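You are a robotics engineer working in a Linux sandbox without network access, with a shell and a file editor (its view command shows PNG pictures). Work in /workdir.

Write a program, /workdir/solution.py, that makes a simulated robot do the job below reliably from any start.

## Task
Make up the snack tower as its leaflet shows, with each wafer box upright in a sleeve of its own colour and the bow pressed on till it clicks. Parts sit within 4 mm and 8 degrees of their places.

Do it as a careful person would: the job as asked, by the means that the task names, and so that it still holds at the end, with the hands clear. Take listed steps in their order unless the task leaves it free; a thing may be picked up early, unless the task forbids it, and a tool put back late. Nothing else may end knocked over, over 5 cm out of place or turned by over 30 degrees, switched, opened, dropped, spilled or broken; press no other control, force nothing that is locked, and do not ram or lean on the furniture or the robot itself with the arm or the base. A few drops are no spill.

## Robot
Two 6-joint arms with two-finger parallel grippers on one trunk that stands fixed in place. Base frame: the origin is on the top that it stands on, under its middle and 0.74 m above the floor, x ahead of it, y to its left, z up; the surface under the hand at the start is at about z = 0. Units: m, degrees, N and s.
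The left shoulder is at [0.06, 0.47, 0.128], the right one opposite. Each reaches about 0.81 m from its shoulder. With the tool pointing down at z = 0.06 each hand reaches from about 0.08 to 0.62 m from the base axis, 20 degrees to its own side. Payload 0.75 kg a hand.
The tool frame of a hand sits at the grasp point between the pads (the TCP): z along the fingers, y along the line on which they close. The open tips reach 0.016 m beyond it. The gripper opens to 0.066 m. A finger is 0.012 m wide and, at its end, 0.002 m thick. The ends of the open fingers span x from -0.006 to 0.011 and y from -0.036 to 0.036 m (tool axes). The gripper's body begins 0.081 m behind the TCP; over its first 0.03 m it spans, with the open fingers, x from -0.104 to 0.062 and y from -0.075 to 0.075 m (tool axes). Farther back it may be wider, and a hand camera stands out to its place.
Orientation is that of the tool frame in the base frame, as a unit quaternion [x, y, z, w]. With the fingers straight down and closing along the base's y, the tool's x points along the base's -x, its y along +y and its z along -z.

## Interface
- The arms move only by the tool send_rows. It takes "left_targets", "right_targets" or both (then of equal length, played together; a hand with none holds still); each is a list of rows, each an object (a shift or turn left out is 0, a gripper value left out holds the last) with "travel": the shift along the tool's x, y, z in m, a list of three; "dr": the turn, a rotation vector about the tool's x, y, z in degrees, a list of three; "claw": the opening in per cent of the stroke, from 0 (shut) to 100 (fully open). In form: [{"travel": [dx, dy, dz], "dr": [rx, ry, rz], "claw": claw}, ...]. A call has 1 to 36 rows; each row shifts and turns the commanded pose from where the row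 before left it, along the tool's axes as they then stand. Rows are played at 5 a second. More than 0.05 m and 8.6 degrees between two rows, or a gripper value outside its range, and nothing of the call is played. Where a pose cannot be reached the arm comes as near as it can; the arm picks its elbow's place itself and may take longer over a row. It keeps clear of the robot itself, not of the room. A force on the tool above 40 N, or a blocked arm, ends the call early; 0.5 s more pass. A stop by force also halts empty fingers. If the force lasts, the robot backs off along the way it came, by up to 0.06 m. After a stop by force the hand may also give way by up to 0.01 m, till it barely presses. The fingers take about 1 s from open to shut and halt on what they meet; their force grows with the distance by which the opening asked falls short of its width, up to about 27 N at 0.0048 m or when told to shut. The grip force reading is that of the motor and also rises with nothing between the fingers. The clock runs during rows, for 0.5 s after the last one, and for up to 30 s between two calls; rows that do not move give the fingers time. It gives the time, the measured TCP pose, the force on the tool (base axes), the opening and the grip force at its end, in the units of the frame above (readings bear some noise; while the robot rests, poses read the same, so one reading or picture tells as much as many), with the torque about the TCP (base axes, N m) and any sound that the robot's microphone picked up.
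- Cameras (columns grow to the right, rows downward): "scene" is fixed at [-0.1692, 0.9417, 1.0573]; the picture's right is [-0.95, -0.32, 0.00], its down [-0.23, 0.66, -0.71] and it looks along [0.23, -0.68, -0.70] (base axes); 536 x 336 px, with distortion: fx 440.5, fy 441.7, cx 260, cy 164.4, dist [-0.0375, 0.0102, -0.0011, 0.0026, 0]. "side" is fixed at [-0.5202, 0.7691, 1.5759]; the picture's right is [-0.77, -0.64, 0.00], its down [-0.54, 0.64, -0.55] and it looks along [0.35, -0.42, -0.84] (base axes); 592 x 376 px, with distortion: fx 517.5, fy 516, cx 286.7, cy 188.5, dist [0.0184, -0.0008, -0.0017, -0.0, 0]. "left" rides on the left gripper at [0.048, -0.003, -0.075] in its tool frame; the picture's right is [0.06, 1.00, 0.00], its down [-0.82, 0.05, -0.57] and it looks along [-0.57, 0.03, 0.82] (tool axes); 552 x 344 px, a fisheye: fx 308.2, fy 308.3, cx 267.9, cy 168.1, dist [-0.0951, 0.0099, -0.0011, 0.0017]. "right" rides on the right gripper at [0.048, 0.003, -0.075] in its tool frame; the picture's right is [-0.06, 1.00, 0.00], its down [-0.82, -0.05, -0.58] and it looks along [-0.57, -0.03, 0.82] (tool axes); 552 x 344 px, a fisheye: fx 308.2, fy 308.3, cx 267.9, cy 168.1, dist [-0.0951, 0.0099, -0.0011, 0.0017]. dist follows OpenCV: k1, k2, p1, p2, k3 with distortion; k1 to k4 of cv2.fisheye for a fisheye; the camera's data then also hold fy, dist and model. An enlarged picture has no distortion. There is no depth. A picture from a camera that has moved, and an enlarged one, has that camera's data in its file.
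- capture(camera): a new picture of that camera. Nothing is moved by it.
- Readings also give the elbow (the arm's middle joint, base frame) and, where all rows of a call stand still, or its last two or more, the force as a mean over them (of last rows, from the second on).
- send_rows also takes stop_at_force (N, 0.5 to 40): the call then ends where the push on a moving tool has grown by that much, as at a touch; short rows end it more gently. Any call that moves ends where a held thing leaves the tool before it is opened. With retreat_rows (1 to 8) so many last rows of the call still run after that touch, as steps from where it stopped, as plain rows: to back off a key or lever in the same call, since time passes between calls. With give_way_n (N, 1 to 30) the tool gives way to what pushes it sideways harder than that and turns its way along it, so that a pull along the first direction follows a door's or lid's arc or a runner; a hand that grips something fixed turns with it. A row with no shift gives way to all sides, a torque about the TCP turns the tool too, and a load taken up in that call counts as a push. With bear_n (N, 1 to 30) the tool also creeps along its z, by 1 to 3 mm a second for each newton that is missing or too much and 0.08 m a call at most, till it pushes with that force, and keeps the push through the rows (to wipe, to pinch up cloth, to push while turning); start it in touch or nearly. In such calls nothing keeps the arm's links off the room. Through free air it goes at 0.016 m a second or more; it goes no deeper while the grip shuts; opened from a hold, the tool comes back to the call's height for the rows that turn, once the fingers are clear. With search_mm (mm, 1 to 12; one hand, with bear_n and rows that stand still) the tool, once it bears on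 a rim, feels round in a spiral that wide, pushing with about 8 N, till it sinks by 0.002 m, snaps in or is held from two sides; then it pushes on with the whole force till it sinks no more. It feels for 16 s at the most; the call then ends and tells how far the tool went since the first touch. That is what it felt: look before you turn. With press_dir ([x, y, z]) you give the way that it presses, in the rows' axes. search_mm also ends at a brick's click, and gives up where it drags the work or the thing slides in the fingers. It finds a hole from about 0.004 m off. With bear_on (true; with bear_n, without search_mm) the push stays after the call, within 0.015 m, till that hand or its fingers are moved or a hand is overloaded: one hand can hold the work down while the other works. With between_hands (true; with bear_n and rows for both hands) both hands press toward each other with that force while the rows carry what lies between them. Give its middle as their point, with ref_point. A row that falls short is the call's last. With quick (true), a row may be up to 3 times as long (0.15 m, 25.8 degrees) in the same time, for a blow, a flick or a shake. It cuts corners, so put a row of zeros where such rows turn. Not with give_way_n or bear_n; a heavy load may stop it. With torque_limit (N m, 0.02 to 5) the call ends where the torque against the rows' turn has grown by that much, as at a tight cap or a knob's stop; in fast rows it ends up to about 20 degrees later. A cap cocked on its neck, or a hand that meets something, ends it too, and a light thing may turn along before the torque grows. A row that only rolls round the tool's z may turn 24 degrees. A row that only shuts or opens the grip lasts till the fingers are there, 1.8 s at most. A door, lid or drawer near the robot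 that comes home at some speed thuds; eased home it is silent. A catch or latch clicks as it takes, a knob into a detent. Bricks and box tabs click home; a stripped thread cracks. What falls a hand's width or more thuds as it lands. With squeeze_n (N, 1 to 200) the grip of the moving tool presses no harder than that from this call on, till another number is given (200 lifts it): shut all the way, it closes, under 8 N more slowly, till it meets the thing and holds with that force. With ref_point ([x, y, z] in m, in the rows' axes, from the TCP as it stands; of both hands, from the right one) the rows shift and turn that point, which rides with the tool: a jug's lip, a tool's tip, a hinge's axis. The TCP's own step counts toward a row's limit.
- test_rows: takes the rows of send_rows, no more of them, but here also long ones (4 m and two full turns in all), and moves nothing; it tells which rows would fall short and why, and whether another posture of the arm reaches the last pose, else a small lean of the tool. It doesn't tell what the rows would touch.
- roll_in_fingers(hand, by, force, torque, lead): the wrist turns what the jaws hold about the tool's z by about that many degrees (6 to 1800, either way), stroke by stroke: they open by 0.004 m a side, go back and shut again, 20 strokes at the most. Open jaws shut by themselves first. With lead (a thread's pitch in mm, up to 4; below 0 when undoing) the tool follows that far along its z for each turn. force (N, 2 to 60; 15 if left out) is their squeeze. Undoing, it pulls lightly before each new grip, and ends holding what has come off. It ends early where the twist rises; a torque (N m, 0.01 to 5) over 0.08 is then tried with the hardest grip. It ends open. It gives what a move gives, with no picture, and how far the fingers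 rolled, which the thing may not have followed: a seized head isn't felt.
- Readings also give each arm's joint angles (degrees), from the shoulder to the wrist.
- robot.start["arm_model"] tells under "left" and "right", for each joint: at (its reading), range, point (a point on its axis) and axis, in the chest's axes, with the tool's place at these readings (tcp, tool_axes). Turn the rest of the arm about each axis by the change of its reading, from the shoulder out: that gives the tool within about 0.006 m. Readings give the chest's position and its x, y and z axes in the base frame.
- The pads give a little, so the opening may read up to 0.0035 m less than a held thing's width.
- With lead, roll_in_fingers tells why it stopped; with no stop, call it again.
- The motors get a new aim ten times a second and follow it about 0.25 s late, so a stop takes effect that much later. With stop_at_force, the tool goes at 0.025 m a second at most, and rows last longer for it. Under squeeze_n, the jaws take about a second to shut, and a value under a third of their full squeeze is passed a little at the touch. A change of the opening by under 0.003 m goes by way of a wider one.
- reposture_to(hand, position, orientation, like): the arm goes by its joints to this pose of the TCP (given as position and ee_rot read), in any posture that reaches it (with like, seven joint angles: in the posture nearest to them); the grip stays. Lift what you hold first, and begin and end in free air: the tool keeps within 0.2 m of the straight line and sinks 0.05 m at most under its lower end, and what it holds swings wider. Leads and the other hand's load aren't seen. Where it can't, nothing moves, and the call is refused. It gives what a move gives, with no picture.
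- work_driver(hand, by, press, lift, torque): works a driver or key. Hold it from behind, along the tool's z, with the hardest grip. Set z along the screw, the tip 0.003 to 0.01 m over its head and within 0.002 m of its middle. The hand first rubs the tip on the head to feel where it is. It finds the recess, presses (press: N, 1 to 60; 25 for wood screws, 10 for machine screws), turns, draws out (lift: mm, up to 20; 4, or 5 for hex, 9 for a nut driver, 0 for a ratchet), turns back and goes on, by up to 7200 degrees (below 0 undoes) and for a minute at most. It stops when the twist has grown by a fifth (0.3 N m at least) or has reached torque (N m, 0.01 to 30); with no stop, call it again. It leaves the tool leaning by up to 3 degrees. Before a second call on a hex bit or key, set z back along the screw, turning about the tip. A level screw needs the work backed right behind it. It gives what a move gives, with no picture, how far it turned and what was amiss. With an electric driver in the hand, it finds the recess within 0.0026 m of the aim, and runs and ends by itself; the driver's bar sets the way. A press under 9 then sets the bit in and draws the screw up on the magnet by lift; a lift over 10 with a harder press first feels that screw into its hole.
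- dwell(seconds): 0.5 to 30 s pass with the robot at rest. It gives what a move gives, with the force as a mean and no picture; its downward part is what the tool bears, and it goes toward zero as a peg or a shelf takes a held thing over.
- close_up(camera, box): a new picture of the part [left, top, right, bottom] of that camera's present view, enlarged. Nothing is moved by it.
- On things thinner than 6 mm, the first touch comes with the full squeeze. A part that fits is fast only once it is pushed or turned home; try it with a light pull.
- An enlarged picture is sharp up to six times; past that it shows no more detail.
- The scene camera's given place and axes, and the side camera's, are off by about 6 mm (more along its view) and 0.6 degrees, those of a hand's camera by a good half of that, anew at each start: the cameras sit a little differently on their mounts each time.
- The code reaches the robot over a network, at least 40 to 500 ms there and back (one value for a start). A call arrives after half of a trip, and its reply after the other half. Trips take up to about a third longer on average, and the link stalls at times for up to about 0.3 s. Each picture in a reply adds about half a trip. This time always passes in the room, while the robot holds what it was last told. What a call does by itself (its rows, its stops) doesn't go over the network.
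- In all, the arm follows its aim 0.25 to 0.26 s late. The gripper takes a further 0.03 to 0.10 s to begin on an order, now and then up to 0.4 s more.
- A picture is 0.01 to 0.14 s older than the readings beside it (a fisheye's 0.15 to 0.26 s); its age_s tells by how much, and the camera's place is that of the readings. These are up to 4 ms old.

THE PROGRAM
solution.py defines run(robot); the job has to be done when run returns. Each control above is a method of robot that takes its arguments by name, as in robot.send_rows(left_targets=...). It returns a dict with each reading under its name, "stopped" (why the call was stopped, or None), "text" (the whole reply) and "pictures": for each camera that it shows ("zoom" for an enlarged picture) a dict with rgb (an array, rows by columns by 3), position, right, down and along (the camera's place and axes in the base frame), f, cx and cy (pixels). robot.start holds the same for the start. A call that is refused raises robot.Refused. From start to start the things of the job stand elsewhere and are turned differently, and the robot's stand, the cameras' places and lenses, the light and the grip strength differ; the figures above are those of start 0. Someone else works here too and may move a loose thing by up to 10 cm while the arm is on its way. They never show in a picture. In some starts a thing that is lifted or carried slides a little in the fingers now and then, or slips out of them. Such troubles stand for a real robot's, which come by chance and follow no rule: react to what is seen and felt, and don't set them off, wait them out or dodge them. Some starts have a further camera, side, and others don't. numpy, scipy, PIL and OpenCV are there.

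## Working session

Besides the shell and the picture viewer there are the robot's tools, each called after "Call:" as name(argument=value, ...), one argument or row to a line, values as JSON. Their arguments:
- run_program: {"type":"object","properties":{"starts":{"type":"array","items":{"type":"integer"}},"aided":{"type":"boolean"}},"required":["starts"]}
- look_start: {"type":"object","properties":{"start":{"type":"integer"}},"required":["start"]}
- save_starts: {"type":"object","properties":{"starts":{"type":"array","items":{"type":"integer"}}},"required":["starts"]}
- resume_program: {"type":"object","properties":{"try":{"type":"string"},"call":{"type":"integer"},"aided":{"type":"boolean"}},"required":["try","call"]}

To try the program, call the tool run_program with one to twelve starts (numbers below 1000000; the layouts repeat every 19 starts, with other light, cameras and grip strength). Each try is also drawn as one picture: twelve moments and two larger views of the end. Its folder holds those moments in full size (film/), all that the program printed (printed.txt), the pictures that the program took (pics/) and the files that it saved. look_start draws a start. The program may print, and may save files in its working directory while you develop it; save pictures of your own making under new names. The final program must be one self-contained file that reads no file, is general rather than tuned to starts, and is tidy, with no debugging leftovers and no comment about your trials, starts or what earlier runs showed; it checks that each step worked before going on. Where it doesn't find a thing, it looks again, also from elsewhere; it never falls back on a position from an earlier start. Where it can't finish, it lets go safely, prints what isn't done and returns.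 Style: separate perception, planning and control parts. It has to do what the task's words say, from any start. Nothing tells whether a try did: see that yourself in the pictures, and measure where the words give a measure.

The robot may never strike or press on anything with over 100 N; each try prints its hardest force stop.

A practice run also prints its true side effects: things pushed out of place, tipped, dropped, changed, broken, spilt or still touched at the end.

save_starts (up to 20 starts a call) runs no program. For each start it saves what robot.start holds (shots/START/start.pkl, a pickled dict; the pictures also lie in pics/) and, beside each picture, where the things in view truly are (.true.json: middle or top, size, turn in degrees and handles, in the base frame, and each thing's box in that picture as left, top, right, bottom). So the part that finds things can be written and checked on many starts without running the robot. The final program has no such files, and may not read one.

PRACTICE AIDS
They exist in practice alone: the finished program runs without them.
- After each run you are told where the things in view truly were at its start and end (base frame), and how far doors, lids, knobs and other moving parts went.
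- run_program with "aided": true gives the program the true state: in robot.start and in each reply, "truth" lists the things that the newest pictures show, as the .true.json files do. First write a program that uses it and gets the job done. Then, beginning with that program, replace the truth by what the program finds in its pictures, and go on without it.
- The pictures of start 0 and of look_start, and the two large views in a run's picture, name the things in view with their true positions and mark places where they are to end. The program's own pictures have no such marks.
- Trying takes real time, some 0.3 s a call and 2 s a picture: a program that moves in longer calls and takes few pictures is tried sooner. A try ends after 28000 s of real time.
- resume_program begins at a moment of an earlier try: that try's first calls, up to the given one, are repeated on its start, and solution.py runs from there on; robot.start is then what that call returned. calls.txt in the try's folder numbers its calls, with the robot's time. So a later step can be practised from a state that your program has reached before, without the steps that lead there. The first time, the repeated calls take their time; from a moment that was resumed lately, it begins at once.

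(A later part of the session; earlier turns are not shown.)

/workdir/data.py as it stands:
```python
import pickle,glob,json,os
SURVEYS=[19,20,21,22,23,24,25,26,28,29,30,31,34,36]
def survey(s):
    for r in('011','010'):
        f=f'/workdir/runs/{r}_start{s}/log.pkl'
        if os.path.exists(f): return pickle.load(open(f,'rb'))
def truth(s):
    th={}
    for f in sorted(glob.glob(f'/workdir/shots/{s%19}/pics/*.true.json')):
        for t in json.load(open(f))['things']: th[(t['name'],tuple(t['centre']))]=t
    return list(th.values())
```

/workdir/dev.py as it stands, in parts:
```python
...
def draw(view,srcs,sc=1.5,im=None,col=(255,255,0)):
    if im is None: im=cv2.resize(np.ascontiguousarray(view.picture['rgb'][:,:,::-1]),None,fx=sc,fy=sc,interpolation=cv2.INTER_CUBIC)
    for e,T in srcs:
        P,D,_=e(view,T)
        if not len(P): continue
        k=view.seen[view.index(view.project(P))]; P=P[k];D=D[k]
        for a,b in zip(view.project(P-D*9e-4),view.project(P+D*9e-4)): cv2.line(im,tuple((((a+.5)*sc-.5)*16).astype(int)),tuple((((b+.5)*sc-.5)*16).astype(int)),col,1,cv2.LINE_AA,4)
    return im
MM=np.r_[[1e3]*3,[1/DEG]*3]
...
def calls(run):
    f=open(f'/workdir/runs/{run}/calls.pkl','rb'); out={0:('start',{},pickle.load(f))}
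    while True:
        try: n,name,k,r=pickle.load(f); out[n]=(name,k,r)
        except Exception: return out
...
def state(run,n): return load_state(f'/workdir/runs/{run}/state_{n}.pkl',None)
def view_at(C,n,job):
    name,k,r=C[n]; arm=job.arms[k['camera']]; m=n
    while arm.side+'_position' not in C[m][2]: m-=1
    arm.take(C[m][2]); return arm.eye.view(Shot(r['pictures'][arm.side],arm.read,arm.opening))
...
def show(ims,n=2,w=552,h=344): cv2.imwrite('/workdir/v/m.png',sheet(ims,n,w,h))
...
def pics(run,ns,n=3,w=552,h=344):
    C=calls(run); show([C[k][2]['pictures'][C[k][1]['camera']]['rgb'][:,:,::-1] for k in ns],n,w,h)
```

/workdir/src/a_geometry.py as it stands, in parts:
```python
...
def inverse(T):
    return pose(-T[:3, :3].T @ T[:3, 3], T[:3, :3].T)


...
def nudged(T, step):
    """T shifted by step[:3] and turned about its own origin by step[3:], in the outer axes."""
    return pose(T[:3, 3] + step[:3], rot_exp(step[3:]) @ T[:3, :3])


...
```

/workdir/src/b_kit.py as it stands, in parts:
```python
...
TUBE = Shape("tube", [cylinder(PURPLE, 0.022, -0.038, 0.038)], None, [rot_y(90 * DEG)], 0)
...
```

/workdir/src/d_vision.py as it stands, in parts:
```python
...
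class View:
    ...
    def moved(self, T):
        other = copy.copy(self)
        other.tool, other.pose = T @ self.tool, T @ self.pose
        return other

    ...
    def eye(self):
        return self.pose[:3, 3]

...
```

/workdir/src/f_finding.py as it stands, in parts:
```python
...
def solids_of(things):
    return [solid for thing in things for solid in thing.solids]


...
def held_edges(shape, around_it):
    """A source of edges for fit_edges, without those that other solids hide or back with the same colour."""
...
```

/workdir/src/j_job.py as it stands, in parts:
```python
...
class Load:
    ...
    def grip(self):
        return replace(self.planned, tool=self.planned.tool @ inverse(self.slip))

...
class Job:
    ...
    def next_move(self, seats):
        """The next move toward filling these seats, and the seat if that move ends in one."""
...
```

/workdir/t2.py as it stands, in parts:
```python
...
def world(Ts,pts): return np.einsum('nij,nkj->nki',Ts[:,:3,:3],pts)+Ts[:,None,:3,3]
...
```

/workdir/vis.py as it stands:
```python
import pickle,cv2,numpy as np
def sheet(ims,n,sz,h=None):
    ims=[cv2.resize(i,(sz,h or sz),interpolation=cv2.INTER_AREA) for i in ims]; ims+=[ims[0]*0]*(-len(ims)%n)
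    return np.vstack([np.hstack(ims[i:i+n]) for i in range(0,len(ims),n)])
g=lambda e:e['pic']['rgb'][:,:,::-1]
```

View /workdir/v/m.png

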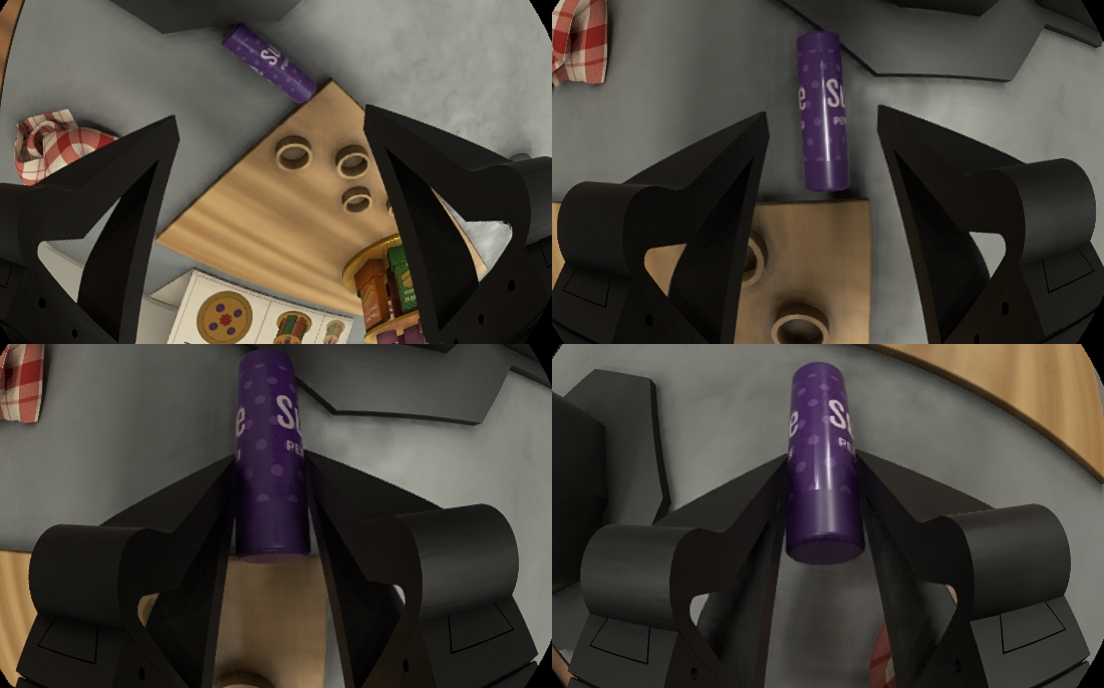

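```bash
cd /workdir; for s in 39 40 49 54 55; do echo == $s; grep -A6 -E "next_move.*L w" runs/020_start$s/log.txt | grep -E "next_move|find_held|set_fingers|STOP" | cut -c1-140; done
```

```text
== 39
#149 t400 c82 next_move ==== left gr[74.1 106.6 8.5]L w44 lean-65 cost4.3 -> [112.0 56.0 47.3] ground
#159 t418 c83 set_fingers 0.0 -> 43.1 F9.6
#161 t420 c83 find_held q0.81 n28 [1.3 -0.0 -0.1 0.2 -1.7 -0.6] from [1.2 0.0 -0.0 0.0 -0.1 0.0]
#163 t428 c83 find_held q0.86 n28 [1.5 0.0 0.3 0.2 -2.1 -0.5] from [1.3 -0.0 -0.1 0.2 -1.7 -0.6]
#235 t561 c98 next_move ==== left or[89.9 206.5 22.8]L w16 lean45 cost2.5 -> [43.1 156.7 47.3] ground
#245 t581 c99 set_fingers 0.0 -> 15.3 F9.2
#247 t583 c99 find_held q0.88 n51 [-0.2 -0.2 -2.2 -0.1 0.8 0.0] from [-0.2 0.0 0.0 0.0 0.1 0.0]
#249 t590 c100 find_held q0.89 n52 [-0.1 -0.1 -2.4 -0.1 0.9 0.1] from [-0.2 -0.2 -2.2 -0.1 0.8 0.0]
#287 t652 c105 next_move ==== left gr[80.0 255.9 9.1]L w44 lean-55 cost4.1 -> [33.2 166.8 47.3] ground
#295 t672 c106 set_fingers 0.0 -> 43.1 F9.7
#297 t674 c107 find_held q0.85 n24 [-0.1 -0.0 -0.2 0.7 -0.5 -0.9] from [0.2 0.0 0.0 0.0 -0.2 0.0]
#298 t678 c107 STOP send_rows stopped in row 9 (left hand): the held thing left the tool; the commanded pose is now the measured one
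#380 t924 c185 next_move ==== left gr[13.5 261.9 9.6]L w44 lean45 cost3.9 -> [33.4 206.9 47.5] ground
#390 t944 c186 set_fingers 0.0 -> 43.2 F9.6
#392 t946 c186 find_held q0.83 n50 [0.0 0.1 -0.6 -0.2 -0.1 -0.4] from [2.0 0.0 -1.5 0.0 0.1 0.0]
#394 t953 c187 find_held q0.64 n50 [-0.2 0.1 0.5 -0.1 -0.5 -0.3] from [0.0 0.1 -0.6 -0.2 -0.1 -0.4]
== 40
#274 t503 c68 next_move ==== left or[344.3 406.8 5.7]L w44 lean-65 cost6.1 -> [145.5 -0.0 47.3] ground
#287 t530 c69 set_fingers 0.0 -> 43.4 F9.7
#289 t532 c70 find_held q0.75 n28 [-0.5 -0.1 0.8 -0.1 0.7 -0.1] from [-0.4 0.0 -0.2 0.0 -0.2 0.0]
#292 t543 c70 find_held q0.80 n28 [-0.8 -0.0 1.3 -0.0 0.6 -0.2] from [-0.5 -0.1 0.8 -0.1 0.7 -0.1]
== 49
#201 t374 c54 next_move ==== left gr[176.1 360.4 16.7]L w44 lean90 cost3.1 -> [67.6 274.0 8.0] ground
#209 t389 c55 set_fingers 0.0 -> 43.1 F9.8
#211 t391 c55 find_held q0.79 n30 [-1.1 -0.0 -0.3 -0.2 -0.3 0.2] from [-0.1 0.0 -1.9 0.0 -0.7 0.0]
#213 t397 c56 find_held q0.83 n30 [-1.3 -0.0 -0.2 -0.2 -0.1 0.2] from [-1.1 -0.0 -0.3 -0.2 -0.3 0.2]
#225 t420 c62 next_move ==== left gr[67.6 274.0 8.0]L w44 lean-55 cost4.5 -> [67.6 274.0 47.5] ground
#234 t443 c63 set_fingers 0.0 -> 43.3 F10.0
#236 t445 c64 find_held q0.83 n41 [-0.1 -0.0 0.1 -0.3 -0.1 0.4] from [0.5 0.0 -0.4 0.0 -0.1 0.0]
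#238 t452 c65 find_held q0.70 n40 [0.2 0.1 0.4 -0.2 0.1 0.2] from [-0.1 -0.0 0.1 -0.3 -0.1 0.4]
== 54
#385 t711 c93 next_move ==== left gr[92.1 202.5 7.5]L w44 lean-55 cost4.6 -> [62.7 256.4 47.3] ground
#394 t727 c94 set_fingers 0.0 -> 43.3 F9.8
#396 t729 c94 find_held q0.86 n24 [-0.7 -0.0 0.3 -0.2 0.3 0.2] from [-0.1 0.0 0.4 0.0 0.2 0.0]
#398 t736 c95 find_held q0.79 n24 [-0.5 0.0 0.4 -0.1 0.3 0.2] from [-0.7 -0.0 0.3 -0.2 0.3 0.2]
#599 t1102 c145 next_move ==== right tu[116.1 -239.1 11.0]L w22 lean45 cost3.5 -> [72.5 -193.6 37.8] ground
#607 t1121 c146 set_fingers 0.0 -> 20.8 F9.8
#609 t1123 c146 find_held q0.64 n34 [-4.6 -0.1 1.9 -0.4 1.7 -0.4] from [-0.0 0.0 -1.6 0.0 0.1 0.0]
#611 t1130 c147 find_held q0.36 n33 [-6.1 -0.3 6.0 -0.4 0.5 -0.5] from [-4.6 -0.1 1.9 -0.4 1.7 -0.4]
== 55
#171 t324 c56 next_move ==== left gr[82.9 115.1 22.3]L w16 lean65 cost3.8 -> [198.6 86.4 56.4] ground
#181 t345 c57 set_fingers 0.0 -> 15.3 F10.6
#183 t347 c57 find_held q0.84 n48 [-0.2 0.3 -1.6 0.4 0.3 0.1] from [0.5 0.0 -0.7 0.0 0.2 0.0]
#186 t358 c58 find_held q0.72 n43 [-0.2 0.3 -2.0 0.4 0.5 0.2] from [-0.2 0.3 -1.6 0.4 0.3 0.1]
#284 t502 c75 next_move ==== left or[95.0 310.0 8.2]L w44 lean90 cost3.5 -> [69.1 216.9 7.9] ground
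#294 t518 c76 set_fingers 0.0 -> 42.9 F10.7
#296 t520 c76 find_held q0.86 n29 [-0.7 0.1 -0.4 -0.2 0.3 -0.6] from [0.1 0.0 -1.2 0.0 0.1 0.0]
#298 t528 c77 find_held q0.82 n29 [-0.6 0.1 -0.5 -0.2 0.3 -0.5] from [-0.7 0.1 -0.4 -0.2 0.3 -0.6]
#305 t536 c78 next_move ==== left or[69.1 216.9 7.9]L w44 lean-65 cost4.7 -> [118.3 6.7 47.4] ground
#313 t552 c79 set_fingers 0.0 -> 42.9 F10.8
#315 t554 c80 find_held q0.85 n25 [-0.6 0.1 0.3 0.3 -0.3 -0.5] from [-0.9 0.0 0.2 0.0 0.1 0.0]
#317 t562 c80 find_held q0.81 n23 [-0.3 0.1 0.2 0.3 -0.4 -0.5] from [-0.6 0.1 0.3 0.3 -0.3 -0.5]
#528 t888 c133 next_move ==== right tu[103.3 -169.4 10.3]L w22 lean45 cost3.6 -> [67.5 -213.1 37.9] ground
#538 t910 c134 set_fingers 0.0 -> 21.1 F10.9
#540 t911 c135 find_held q0.60 n30 [-1.9 -0.1 -0.6 0.1 1.5 0.1] from [0.8 0.0 0.4 0.0 -0.4 0.0]
#542 t917 c135 find_held q0.52 n30 [-1.7 -0.1 -0.9 0.1 1.6 0.1] from [-1.9 -0.1 -0.6 0.1 1.5 0.1]
```

```bash
cd /workdir; grep -E "PRINT|STOP|SOUND|take_stock|next_move|REFUSED|END|Traceback|review" runs/020_start40/log.txt | cut -c1-260 | tail -42
```

```text
#70 t164 c40 next_move ==== left gr[142.8 283.4 47.5] w44 lean0 cost0.8 -> [323.6 45.1 63.1] seat
#102 t241 c44 next_move ==== left or[334.5 199.1 56.5] w16 lean-4 cost0.9 -> [387.2 50.8 64.6] seat
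#132 t286 c46 next_move ==== left or[498.2 236.7 56.5] w16 lean-4 cost0.9 -> [294.5 -12.5 64.5] seat
#179 t345 c50 next_move ==== left gr[409.1 279.1 56.5] w16 lean11 cost1.9 -> [424.6 -2.2 65.0] seat
#218 t399 c56 next_move ==== left gr[403.9 135.0 56.5] w16 lean11 cost0.7 -> [125.5 -90.0 47.4] ground
#238 t439 c58 next_move ==== right gr[125.5 -90.0 47.4] w16 lean4 cost0.9 -> [331.1 -66.1 65.3] seat
#274 t503 c68 next_move ==== left or[344.3 406.8 5.7]L w44 lean-65 cost6.1 -> [145.5 -0.0 47.3] ground
#300 t554 c70 next_move ==== right or[145.5 -0.0 47.3] w16 lean-4 cost0.9 -> [395.5 -61.2 64.4] seat
#337 t610 c74 next_move ==== right up[421.1 -206.4 45.5] w28 lean18 cost0.8 -> [358.3 -9.0 119.4] seat
#374 t685 c85 next_move ==== left bo[599.4 330.4 17.0] w40 lean-24 cost0.9 -> [359.3 -9.1 183.3] seat
#402 t747 c93 SOUND heard: snap
#407 t762 c97 next_move ==== right tu[159.1 -246.7 38.0] w22 lean-9 cost0.6 -> [333.4 -45.5 158.1] seat
#422 t793 c101 PRINT Trying again: the tube does not show in the fingers. 
#474 t912 c122 review_tower q0.45 n3211 0.96 -0.03 0.81 0.86 0.88 0.85 0.78
#474 t912 c130 take_stock base [359.4 -7.3 10.1] -85.2; tu[376.3 -324.5 38.0] tu[206.5 -324.0 38.0] tu[231.6 -214.6 47.0] tu[158.8 -249.2 38.0] missing [0, 0, 0, 0, 0] filled 111111110000
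#474 t912 c133 next_move ==== right tu[206.5 -324.0 38.0] w22 lean9 cost0.7 -> [328.9 -43.6 161.9] seat
#505 t974 c139 next_move ==== right tu[158.8 -249.2 38.0] w22 lean17 cost1.3 -> [397.3 -38.3 163.3] seat
#532 t1018 c144 next_move ==== right tu[231.6 -214.6 47.0] w22 lean17 cost2.8 -> [324.7 23.2 164.8] seat
#560 t1064 c153 next_move ==== right tu[376.3 -324.5 38.0] w22 lean0 cost0.5 -> [145.0 -1.8 37.8] ground
#580 t1104 c157 next_move ==== left tu[145.0 -1.8 37.8] w22 lean17 cost1.3 -> [392.9 27.0 164.8] seat
#655 t1207 c165 PRINT Trying again: the tube does not sit in its place. 
#696 t1297 c182 review_tower q0.49 n2850 0.92 0.69 0.57 0.46 0.62 0.95 0.71 0.93 0.89 0.85
#696 t1297 c187 take_stock base [360.3 -8.4 10.3] -84.7;  missing [0, 0, 1, 0, 0] filled 111111111011
#732 t1386 c204 review_tower q0.51 n2954 0.86 0.46 0.84 0.64 0.96 0.97 0.72 0.95 0.92 0.89
#732 t1386 c210 take_stock base [359.1 -7.9 10.4] -84.9;  missing [0, 0, 1, 0, 0] filled 111111111011
#732 t1386 c210 PRINT Trying again: no way is found to bring a tube to its place. 
#772 t1486 c228 review_tower q0.57 n3161 0.84 0.42 0.83 0.60 0.86 0.96 0.80 0.96 0.95 0.89
#772 t1486 c234 take_stock base [359.4 -8.7 10.0] -85.2;  missing [0, 0, 1, 0, 0] filled 111111111011
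#808 t1583 c250 review_tower q0.48 n3426 0.68 0.30 0.89 0.98 0.82 0.82 0.66 0.88 0.92 0.91
#808 t1583 c258 take_stock base [359.4 -8.2 9.6] -84.8;  missing [0, 0, 1, 0, 0] filled 111111111011
#808 t1583 c258 PRINT Trying again: no way is found to bring a tube to its place. 
#848 t1685 c274 review_tower q0.47 n3460 0.95 0.44 0.82 0.94 0.73 0.71 0.67 0.90 0.92 0.88
#848 t1685 c279 take_stock base [359.8 -8.4 9.4] -84.3;  missing [0, 0, 1, 0, 0] filled 111111111011
#884 t1776 c297 review_tower q0.48 n3055 0.95 0.13 0.89 0.57 0.91 0.86 0.68 0.94 0.89 0.90
#884 t1776 c305 take_stock base [360.3 -8.5 10.3] -84.6;  missing [0, 0, 1, 0, 0] filled 111111111011
#884 t1776 c305 PRINT Trying again: no way is found to bring a tube to its place. 
#924 t1874 c322 review_tower q0.52 n3225 0.95 0.56 0.89 0.87 0.76 0.94 0.64 0.93 0.94 0.92
#924 t1874 c327 take_stock base [359.9 -8.3 10.4] -84.8;  missing [0, 0, 1, 0, 0] filled 111111111011
#960 t1981 c347 review_tower q0.50 n3418 0.93 0.42 0.97 0.27 0.95 0.76 0.74 0.95 0.91 0.94
#960 t1981 c356 take_stock base [360.2 -8.6 10.0] -84.8;  missing [0, 0, 1, 0, 0] filled 111111111011
#960 t1981 c357 PRINT Trying again: no way is found to bring a tube to its place. 
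#964 t2000 c357 END 111111111011
```

```bash
cd /workdir; export OMP_NUM_THREADS=1 OPENBLAS_NUM_THREADS=1; awk -F'[# ]' '($2>=580 && $2<=660) || ($2>=407 && $2<=430)' runs/020_start40/log.txt | cut -c1-200; cat > /tmp/a.py <<'E'
exec(open('/workdir/dev.py').read())
run='020_start40'; C=calls(run)
ns=[n for n in range(585,660) if C[n][0]=='capture']; print(ns)
pics(run,ns[:4]+ns[-5:],3,460,287)
E
python3 /tmp/a.py
```

```text
#407 t762 c97 next_move ==== right tu[159.1 -246.7 38.0] w22 lean-9 cost0.6 -> [333.4 -45.5 158.1] seat
#411 t776 c99 confirm tu[159.1 -246.7 38.0] True q0.68 n48 [0.8 -1.7 -1.6 0.3 -0.2 -0.0]
#415 t781 c99 lower left 0.0 drift [-1.7 1.0] F[-0.6 1.7 4.1]
#416 t784 c99 set_fingers 0.0 -> 20.8 F9.8
#418 t786 c99 find_held q0.67 n31 [-2.7 0.4 0.9 0.5 1.7 -0.1] from [0.4 0.0 -1.5 0.0 -0.5 0.0]
#420 t790 c100 sight_host q0.63 n164 [-4.2 -0.2 4.6 0.5 -0.2 0.0]
#420 t790 c100 find_held q0.30 n31 [-3.4 0.1 1.9 0.6 2.1 -0.1] from [-2.7 0.4 0.9 0.5 1.7 -0.1]
#422 t793 c101 sight_host q0.59 n106 [-0.2 -0.2 0.2 0.5 -0.2 -0.0]
#422 t793 c101 find_held q0.22 n30 [-1.5 0.1 -2.1 0.5 1.1 -0.1] from [-3.4 0.1 1.9 0.6 2.1 -0.1]
#422 t793 c101 PRINT Trying again: the tube does not show in the fingers. 
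#580 t1104 c157 next_move ==== left tu[145.0 -1.8 37.8] w22 lean17 cost1.3 -> [392.9 27.0 164.8] seat
#584 t1119 c158 confirm tu[145.0 -1.8 37.8] True q0.66 n49 [1.4 1.9 -1.2 0.3 -1.0 2.2]
#592 t1128 c158 lower left 5.1 drift [2.4 -0.8] F[0.5 -2.4 2.7]
#595 t1133 c158 set_fingers 0.0 -> 21.3 F9.5
#597 t1135 c159 find_held q0.43 n35 [1.4 0.5 -0.9 1.2 -0.5 0.4] from [0.6 0.0 0.8 0.0 -0.0 0.0]
#599 t1142 c160 sight_host q0.59 n141 [-1.5 -0.6 -0.8 -0.0 0.5 -0.1]
#599 t1142 c160 find_held q0.49 n35 [1.5 0.6 -0.9 1.3 -0.2 0.5] from [1.4 0.5 -0.9 1.2 -0.5 0.4]
#601 t1145 c161 sight_host q0.49 n119 [0.1 0.2 0.3 -0.6 0.0 -0.4]
#601 t1145 c161 find_held q0.45 n34 [1.5 0.7 -1.1 1.3 -0.4 0.5] from [1.5 0.6 -0.9 1.3 -0.2 0.5]
#610 t1156 c161 lower left 16.2 drift [0.5 -0.8] F[5.3 -4.8 6.7]
#612 t1157 c161 sight_host q0.41 n121 [-0.1 -0.1 0.1 -0.9 0.4 -0.1]
#612 t1157 c162 find_held q0.49 n39 [1.0 0.9 -0.8 1.0 -4.0 0.4] from [1.5 0.7 -1.1 1.3 -0.4 0.5]
#620 t1168 c162 lower left 15.8 drift [1.1 -0.6] F[2.2 -1.1 4.9]
#622 t1169 c162 sight_host q0.45 n110 [-0.1 -0.2 -0.2 -0.2 0.2 0.6]
#622 t1169 c162 find_held q0.51 n8 [1.7 0.7 -1.7 1.0 -4.6 0.4] from [1.0 0.9 -0.8 1.0 -4.0 0.4]
#630 t1179 c162 lower left 16.7 drift [0.8 -0.7] F[-0.2 1.2 2.4]
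#632 t1180 c163 sight_host q0.42 n113 [-0.1 0.4 -0.1 -0.3 0.3 -1.1]
#632 t1180 c163 find_held q0.62 n8 [1.7 0.6 -1.9 1.0 -4.9 0.4] from [1.7 0.7 -1.7 1.0 -4.6 0.4]
#638 t1188 c163 lower left 16.9 drift [1.1 -0.2] F[7.0 -6.6 4.9]
#640 t1189 c163 sight_host q0.43 n112 [0.1 -0.4 0.2 -0.4 0.2 -0.3]
#640 t1189 c163 find_held q0.65 n9 [1.1 0.5 -3.2 0.9 -18.4 0.5] from [1.7 0.6 -1.9 1.0 -4.9 0.4]
#642 t1192 c164 sight_host q0.43 n97 [0.1 -0.0 0.0 -0.5 0.2 0.1]
#642 t1192 c164 find_held q0.47 n9 [1.2 0.4 -3.6 0.9 -18.8 0.5] from [1.1 0.5 -3.2 0.9 -18.4 0.5]
#651 t1203 c164 lower left 2.2 drift [0.0 -2.0] F[1.7 -3.1 5.0]
#652 t1203 c164 find_held q0.46 n9 [-0.1 0.3 -3.0 0.9 -18.8 0.5] from [1.2 0.4 -3.6 0.9 -18.8 0.5]
#655 t1207 c165 sight_host q0.42 n108 [0.1 0.8 0.1 -0.4 0.2 3.5]
#655 t1207 c165 PRINT Trying again: the tube does not sit in its place. 
[597, 599, 601, 612, 622, 632, 640, 642, 652, 655]
```

View /workdir/v/m.png

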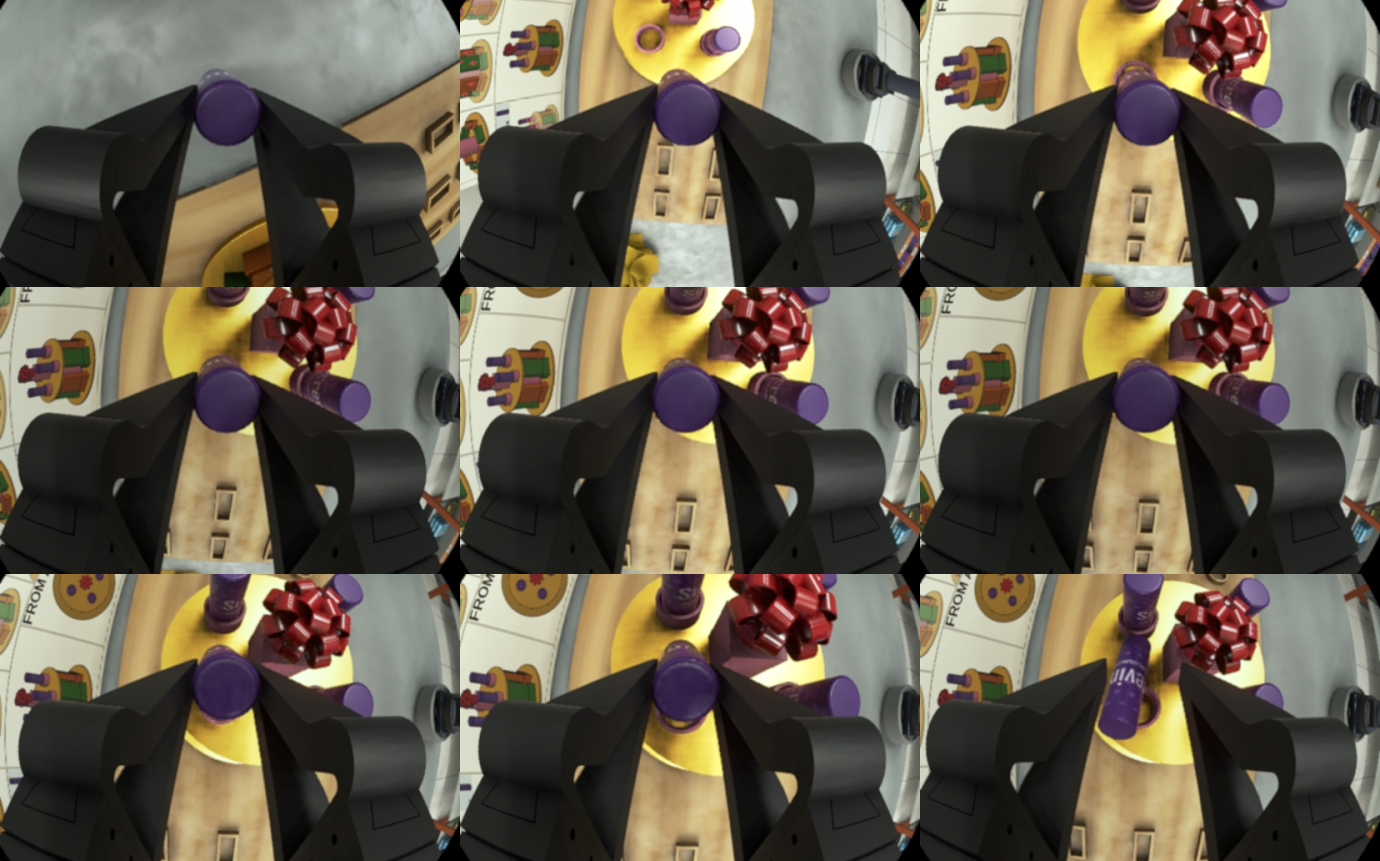

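```bash
cd /workdir; export OMP_NUM_THREADS=1 OPENBLAS_NUM_THREADS=1; python3 - <<'E'
import re,glob,numpy as np
for f in sorted(glob.glob('runs/01[6-9]*/log.txt')+glob.glob('runs/020*/log.txt')):
    cur=None;out=[]
    for l in open(f):
        m=re.search(r'==== (\w+) (\w\w)\[.*?\](L?) w(\d+) lean(-?\d+).* (seat|ground)',l)
        if m: cur=[m.groups(),[],[]]; out.append(cur)
        m=re.search(r'find_held q([\d.]+) n(\d+)',l)
        if m and cur: cur[1].append('%s/%s'%(m[1][1:],m[2]))
        m=re.search(r'lower left (-?[\d.]+)',l)
        if m and cur: cur[2].append(m[1])
    for g,q,lo in out:
        if g[1]=='tu' and g[5]=='seat' and q: print(f[5:16],g[0][0],'lean',g[4],' '.join(q),'|',' '.join(lo[1:]))
E
cat > /tmp/a.py <<'E'
exec(open('/workdir/dev.py').read())
run='020_start40'; C=calls(run); job=state(run,407); move,seat=job.next_move(job.world.open_seats); print(move.grip.tool,move.side)
shape=TUBE.moved(inverse(move.grip.tool)); ims=[]
for n,st in((418,[-2.7,0.4,0.9,0.5,1.7,-0.1]),(420,[-3.4,0.1,1.9,0.6,2.1,-0.1]),(422,[-1.5,0.1,-2.1,0.5,1.1,-0.1])):
    v=view_at(C,n,job); inw=inverse(v.tool); v=v.moved(inw); T=nudged(np.eye(4),st/MM)
    ims.append(cv2.resize(np.ascontiguousarray(v.picture['rgb'][:,:,::-1]),None,fx=2.5,fy=2.5,interpolation=cv2.INTER_CUBIC)[150:700,450:950])
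    ims.append(draw(v,[(held_edges(shape,[s.moved(inw) for s in solids_of(job.world.things)]),T)],2.5)[150:700,450:950])
show(ims[::2]+ims[1::2],3,500,550)
E
python3 /tmp/a.py
```

```text
016_start42 r lean 0 .51/26 .53/29 .32/29 .30/29 | 0.3
016_start42 r lean 0 .57/30 .59/30 .34/29 .23/30 | -2.3
016_start43 r lean -9 .28/31 .34/31 .34/32 .33/32 | -1.3
016_start43 r lean 9 .45/30 .45/31 .27/30 .43/42 | -3.8
016_start43 r lean -18 .68/33 | -1.2
016_start43 r lean -18 .78/32 | 2.8
016_start43 r lean -18 .68/32 | 0.7
016_start50 r lean 0 .41/29 .57/29 .34/28 .22/30 | -1.9
016_start56 r lean 9 .44/31 .35/31 .27/31 .22/32 | -4.4 -5.2
016_start56 r lean 9 .52/30 .45/30 .28/30 .33/30 | 0.6
018_start42 r lean 0 .60/29 .62/29 .46/25 .79/5 | -2.1
018_start42 r lean -9 .53/31 .57/32 .58/56 .49/24 .61/61 .30/6 | -2.1
018_start42 l lean 0 .37/30 .57/31 .51/28 .53/10 | -0.2
018_start42 r lean 9 .51/32 .65/20 .51/32 .51/62 .31/33 .49/61 .53/24 | 1.9
020_start40 r lean -9 .67/31 .30/31 .22/30 | -3.0
020_start40 r lean 9 .63/29 .61/30 .51/29 .53/19 | -0.0
020_start40 r lean 17 .57/35 .68/35 .41/34 .74/35 | -1.8
020_start40 r lean 17 .42/34 .47/33 .37/34 .49/29 | -5.1
020_start40 l lean 17 .43/35 .49/35 .45/34 .49/39 .51/8 .62/8 .65/9 .47/9 .46/9 | 16.2 15.8 16.7 16.9 2.2
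020_start52 r lean 0 .66/30 .66/30 .52/24 .78/5 | -2.3
020_start52 r lean 9 .43/30 .46/32 .34/32 .47/25 | 0.3
020_start52 r lean 9 .61/30 .47/24 .51/29 .55/21 | -2.9
020_start54 r lean 0 .68/31 .69/31 .56/26 .65/6 | -2.1
020_start54 r lean 9 .66/27 .65/27 .46/27 .57/21 | 1.9
020_start54 r lean 9 .59/27 .60/25 .45/27 .54/24 | -1.1
020_start54 r lean -18 .78/35 .72/34 .70/63 .58/20 .54/72 .59/20 .54/68 .71/10 .52/67 .37/5 | 30.1 3.6
020_start55 r lean 0 .64/32 .58/32 .49/26 .69/8 | -2.4
020_start55 r lean 9 .48/28 .60/27 .45/27 .47/26 | -1.1
020_start55 r lean -9 .53/33 .63/33 .51/25 .58/6 | 0.0
020_start55 r lean -9 .76/32 .69/30 .60/17 .78/6 | -1.9
[[-0.99  0.    0.16  0.  ]
 [ 0.    1.    0.    0.  ]
 [-0.16  0.   -0.99  0.03]
 [ 0.    0.    0.    1.  ]] right
```

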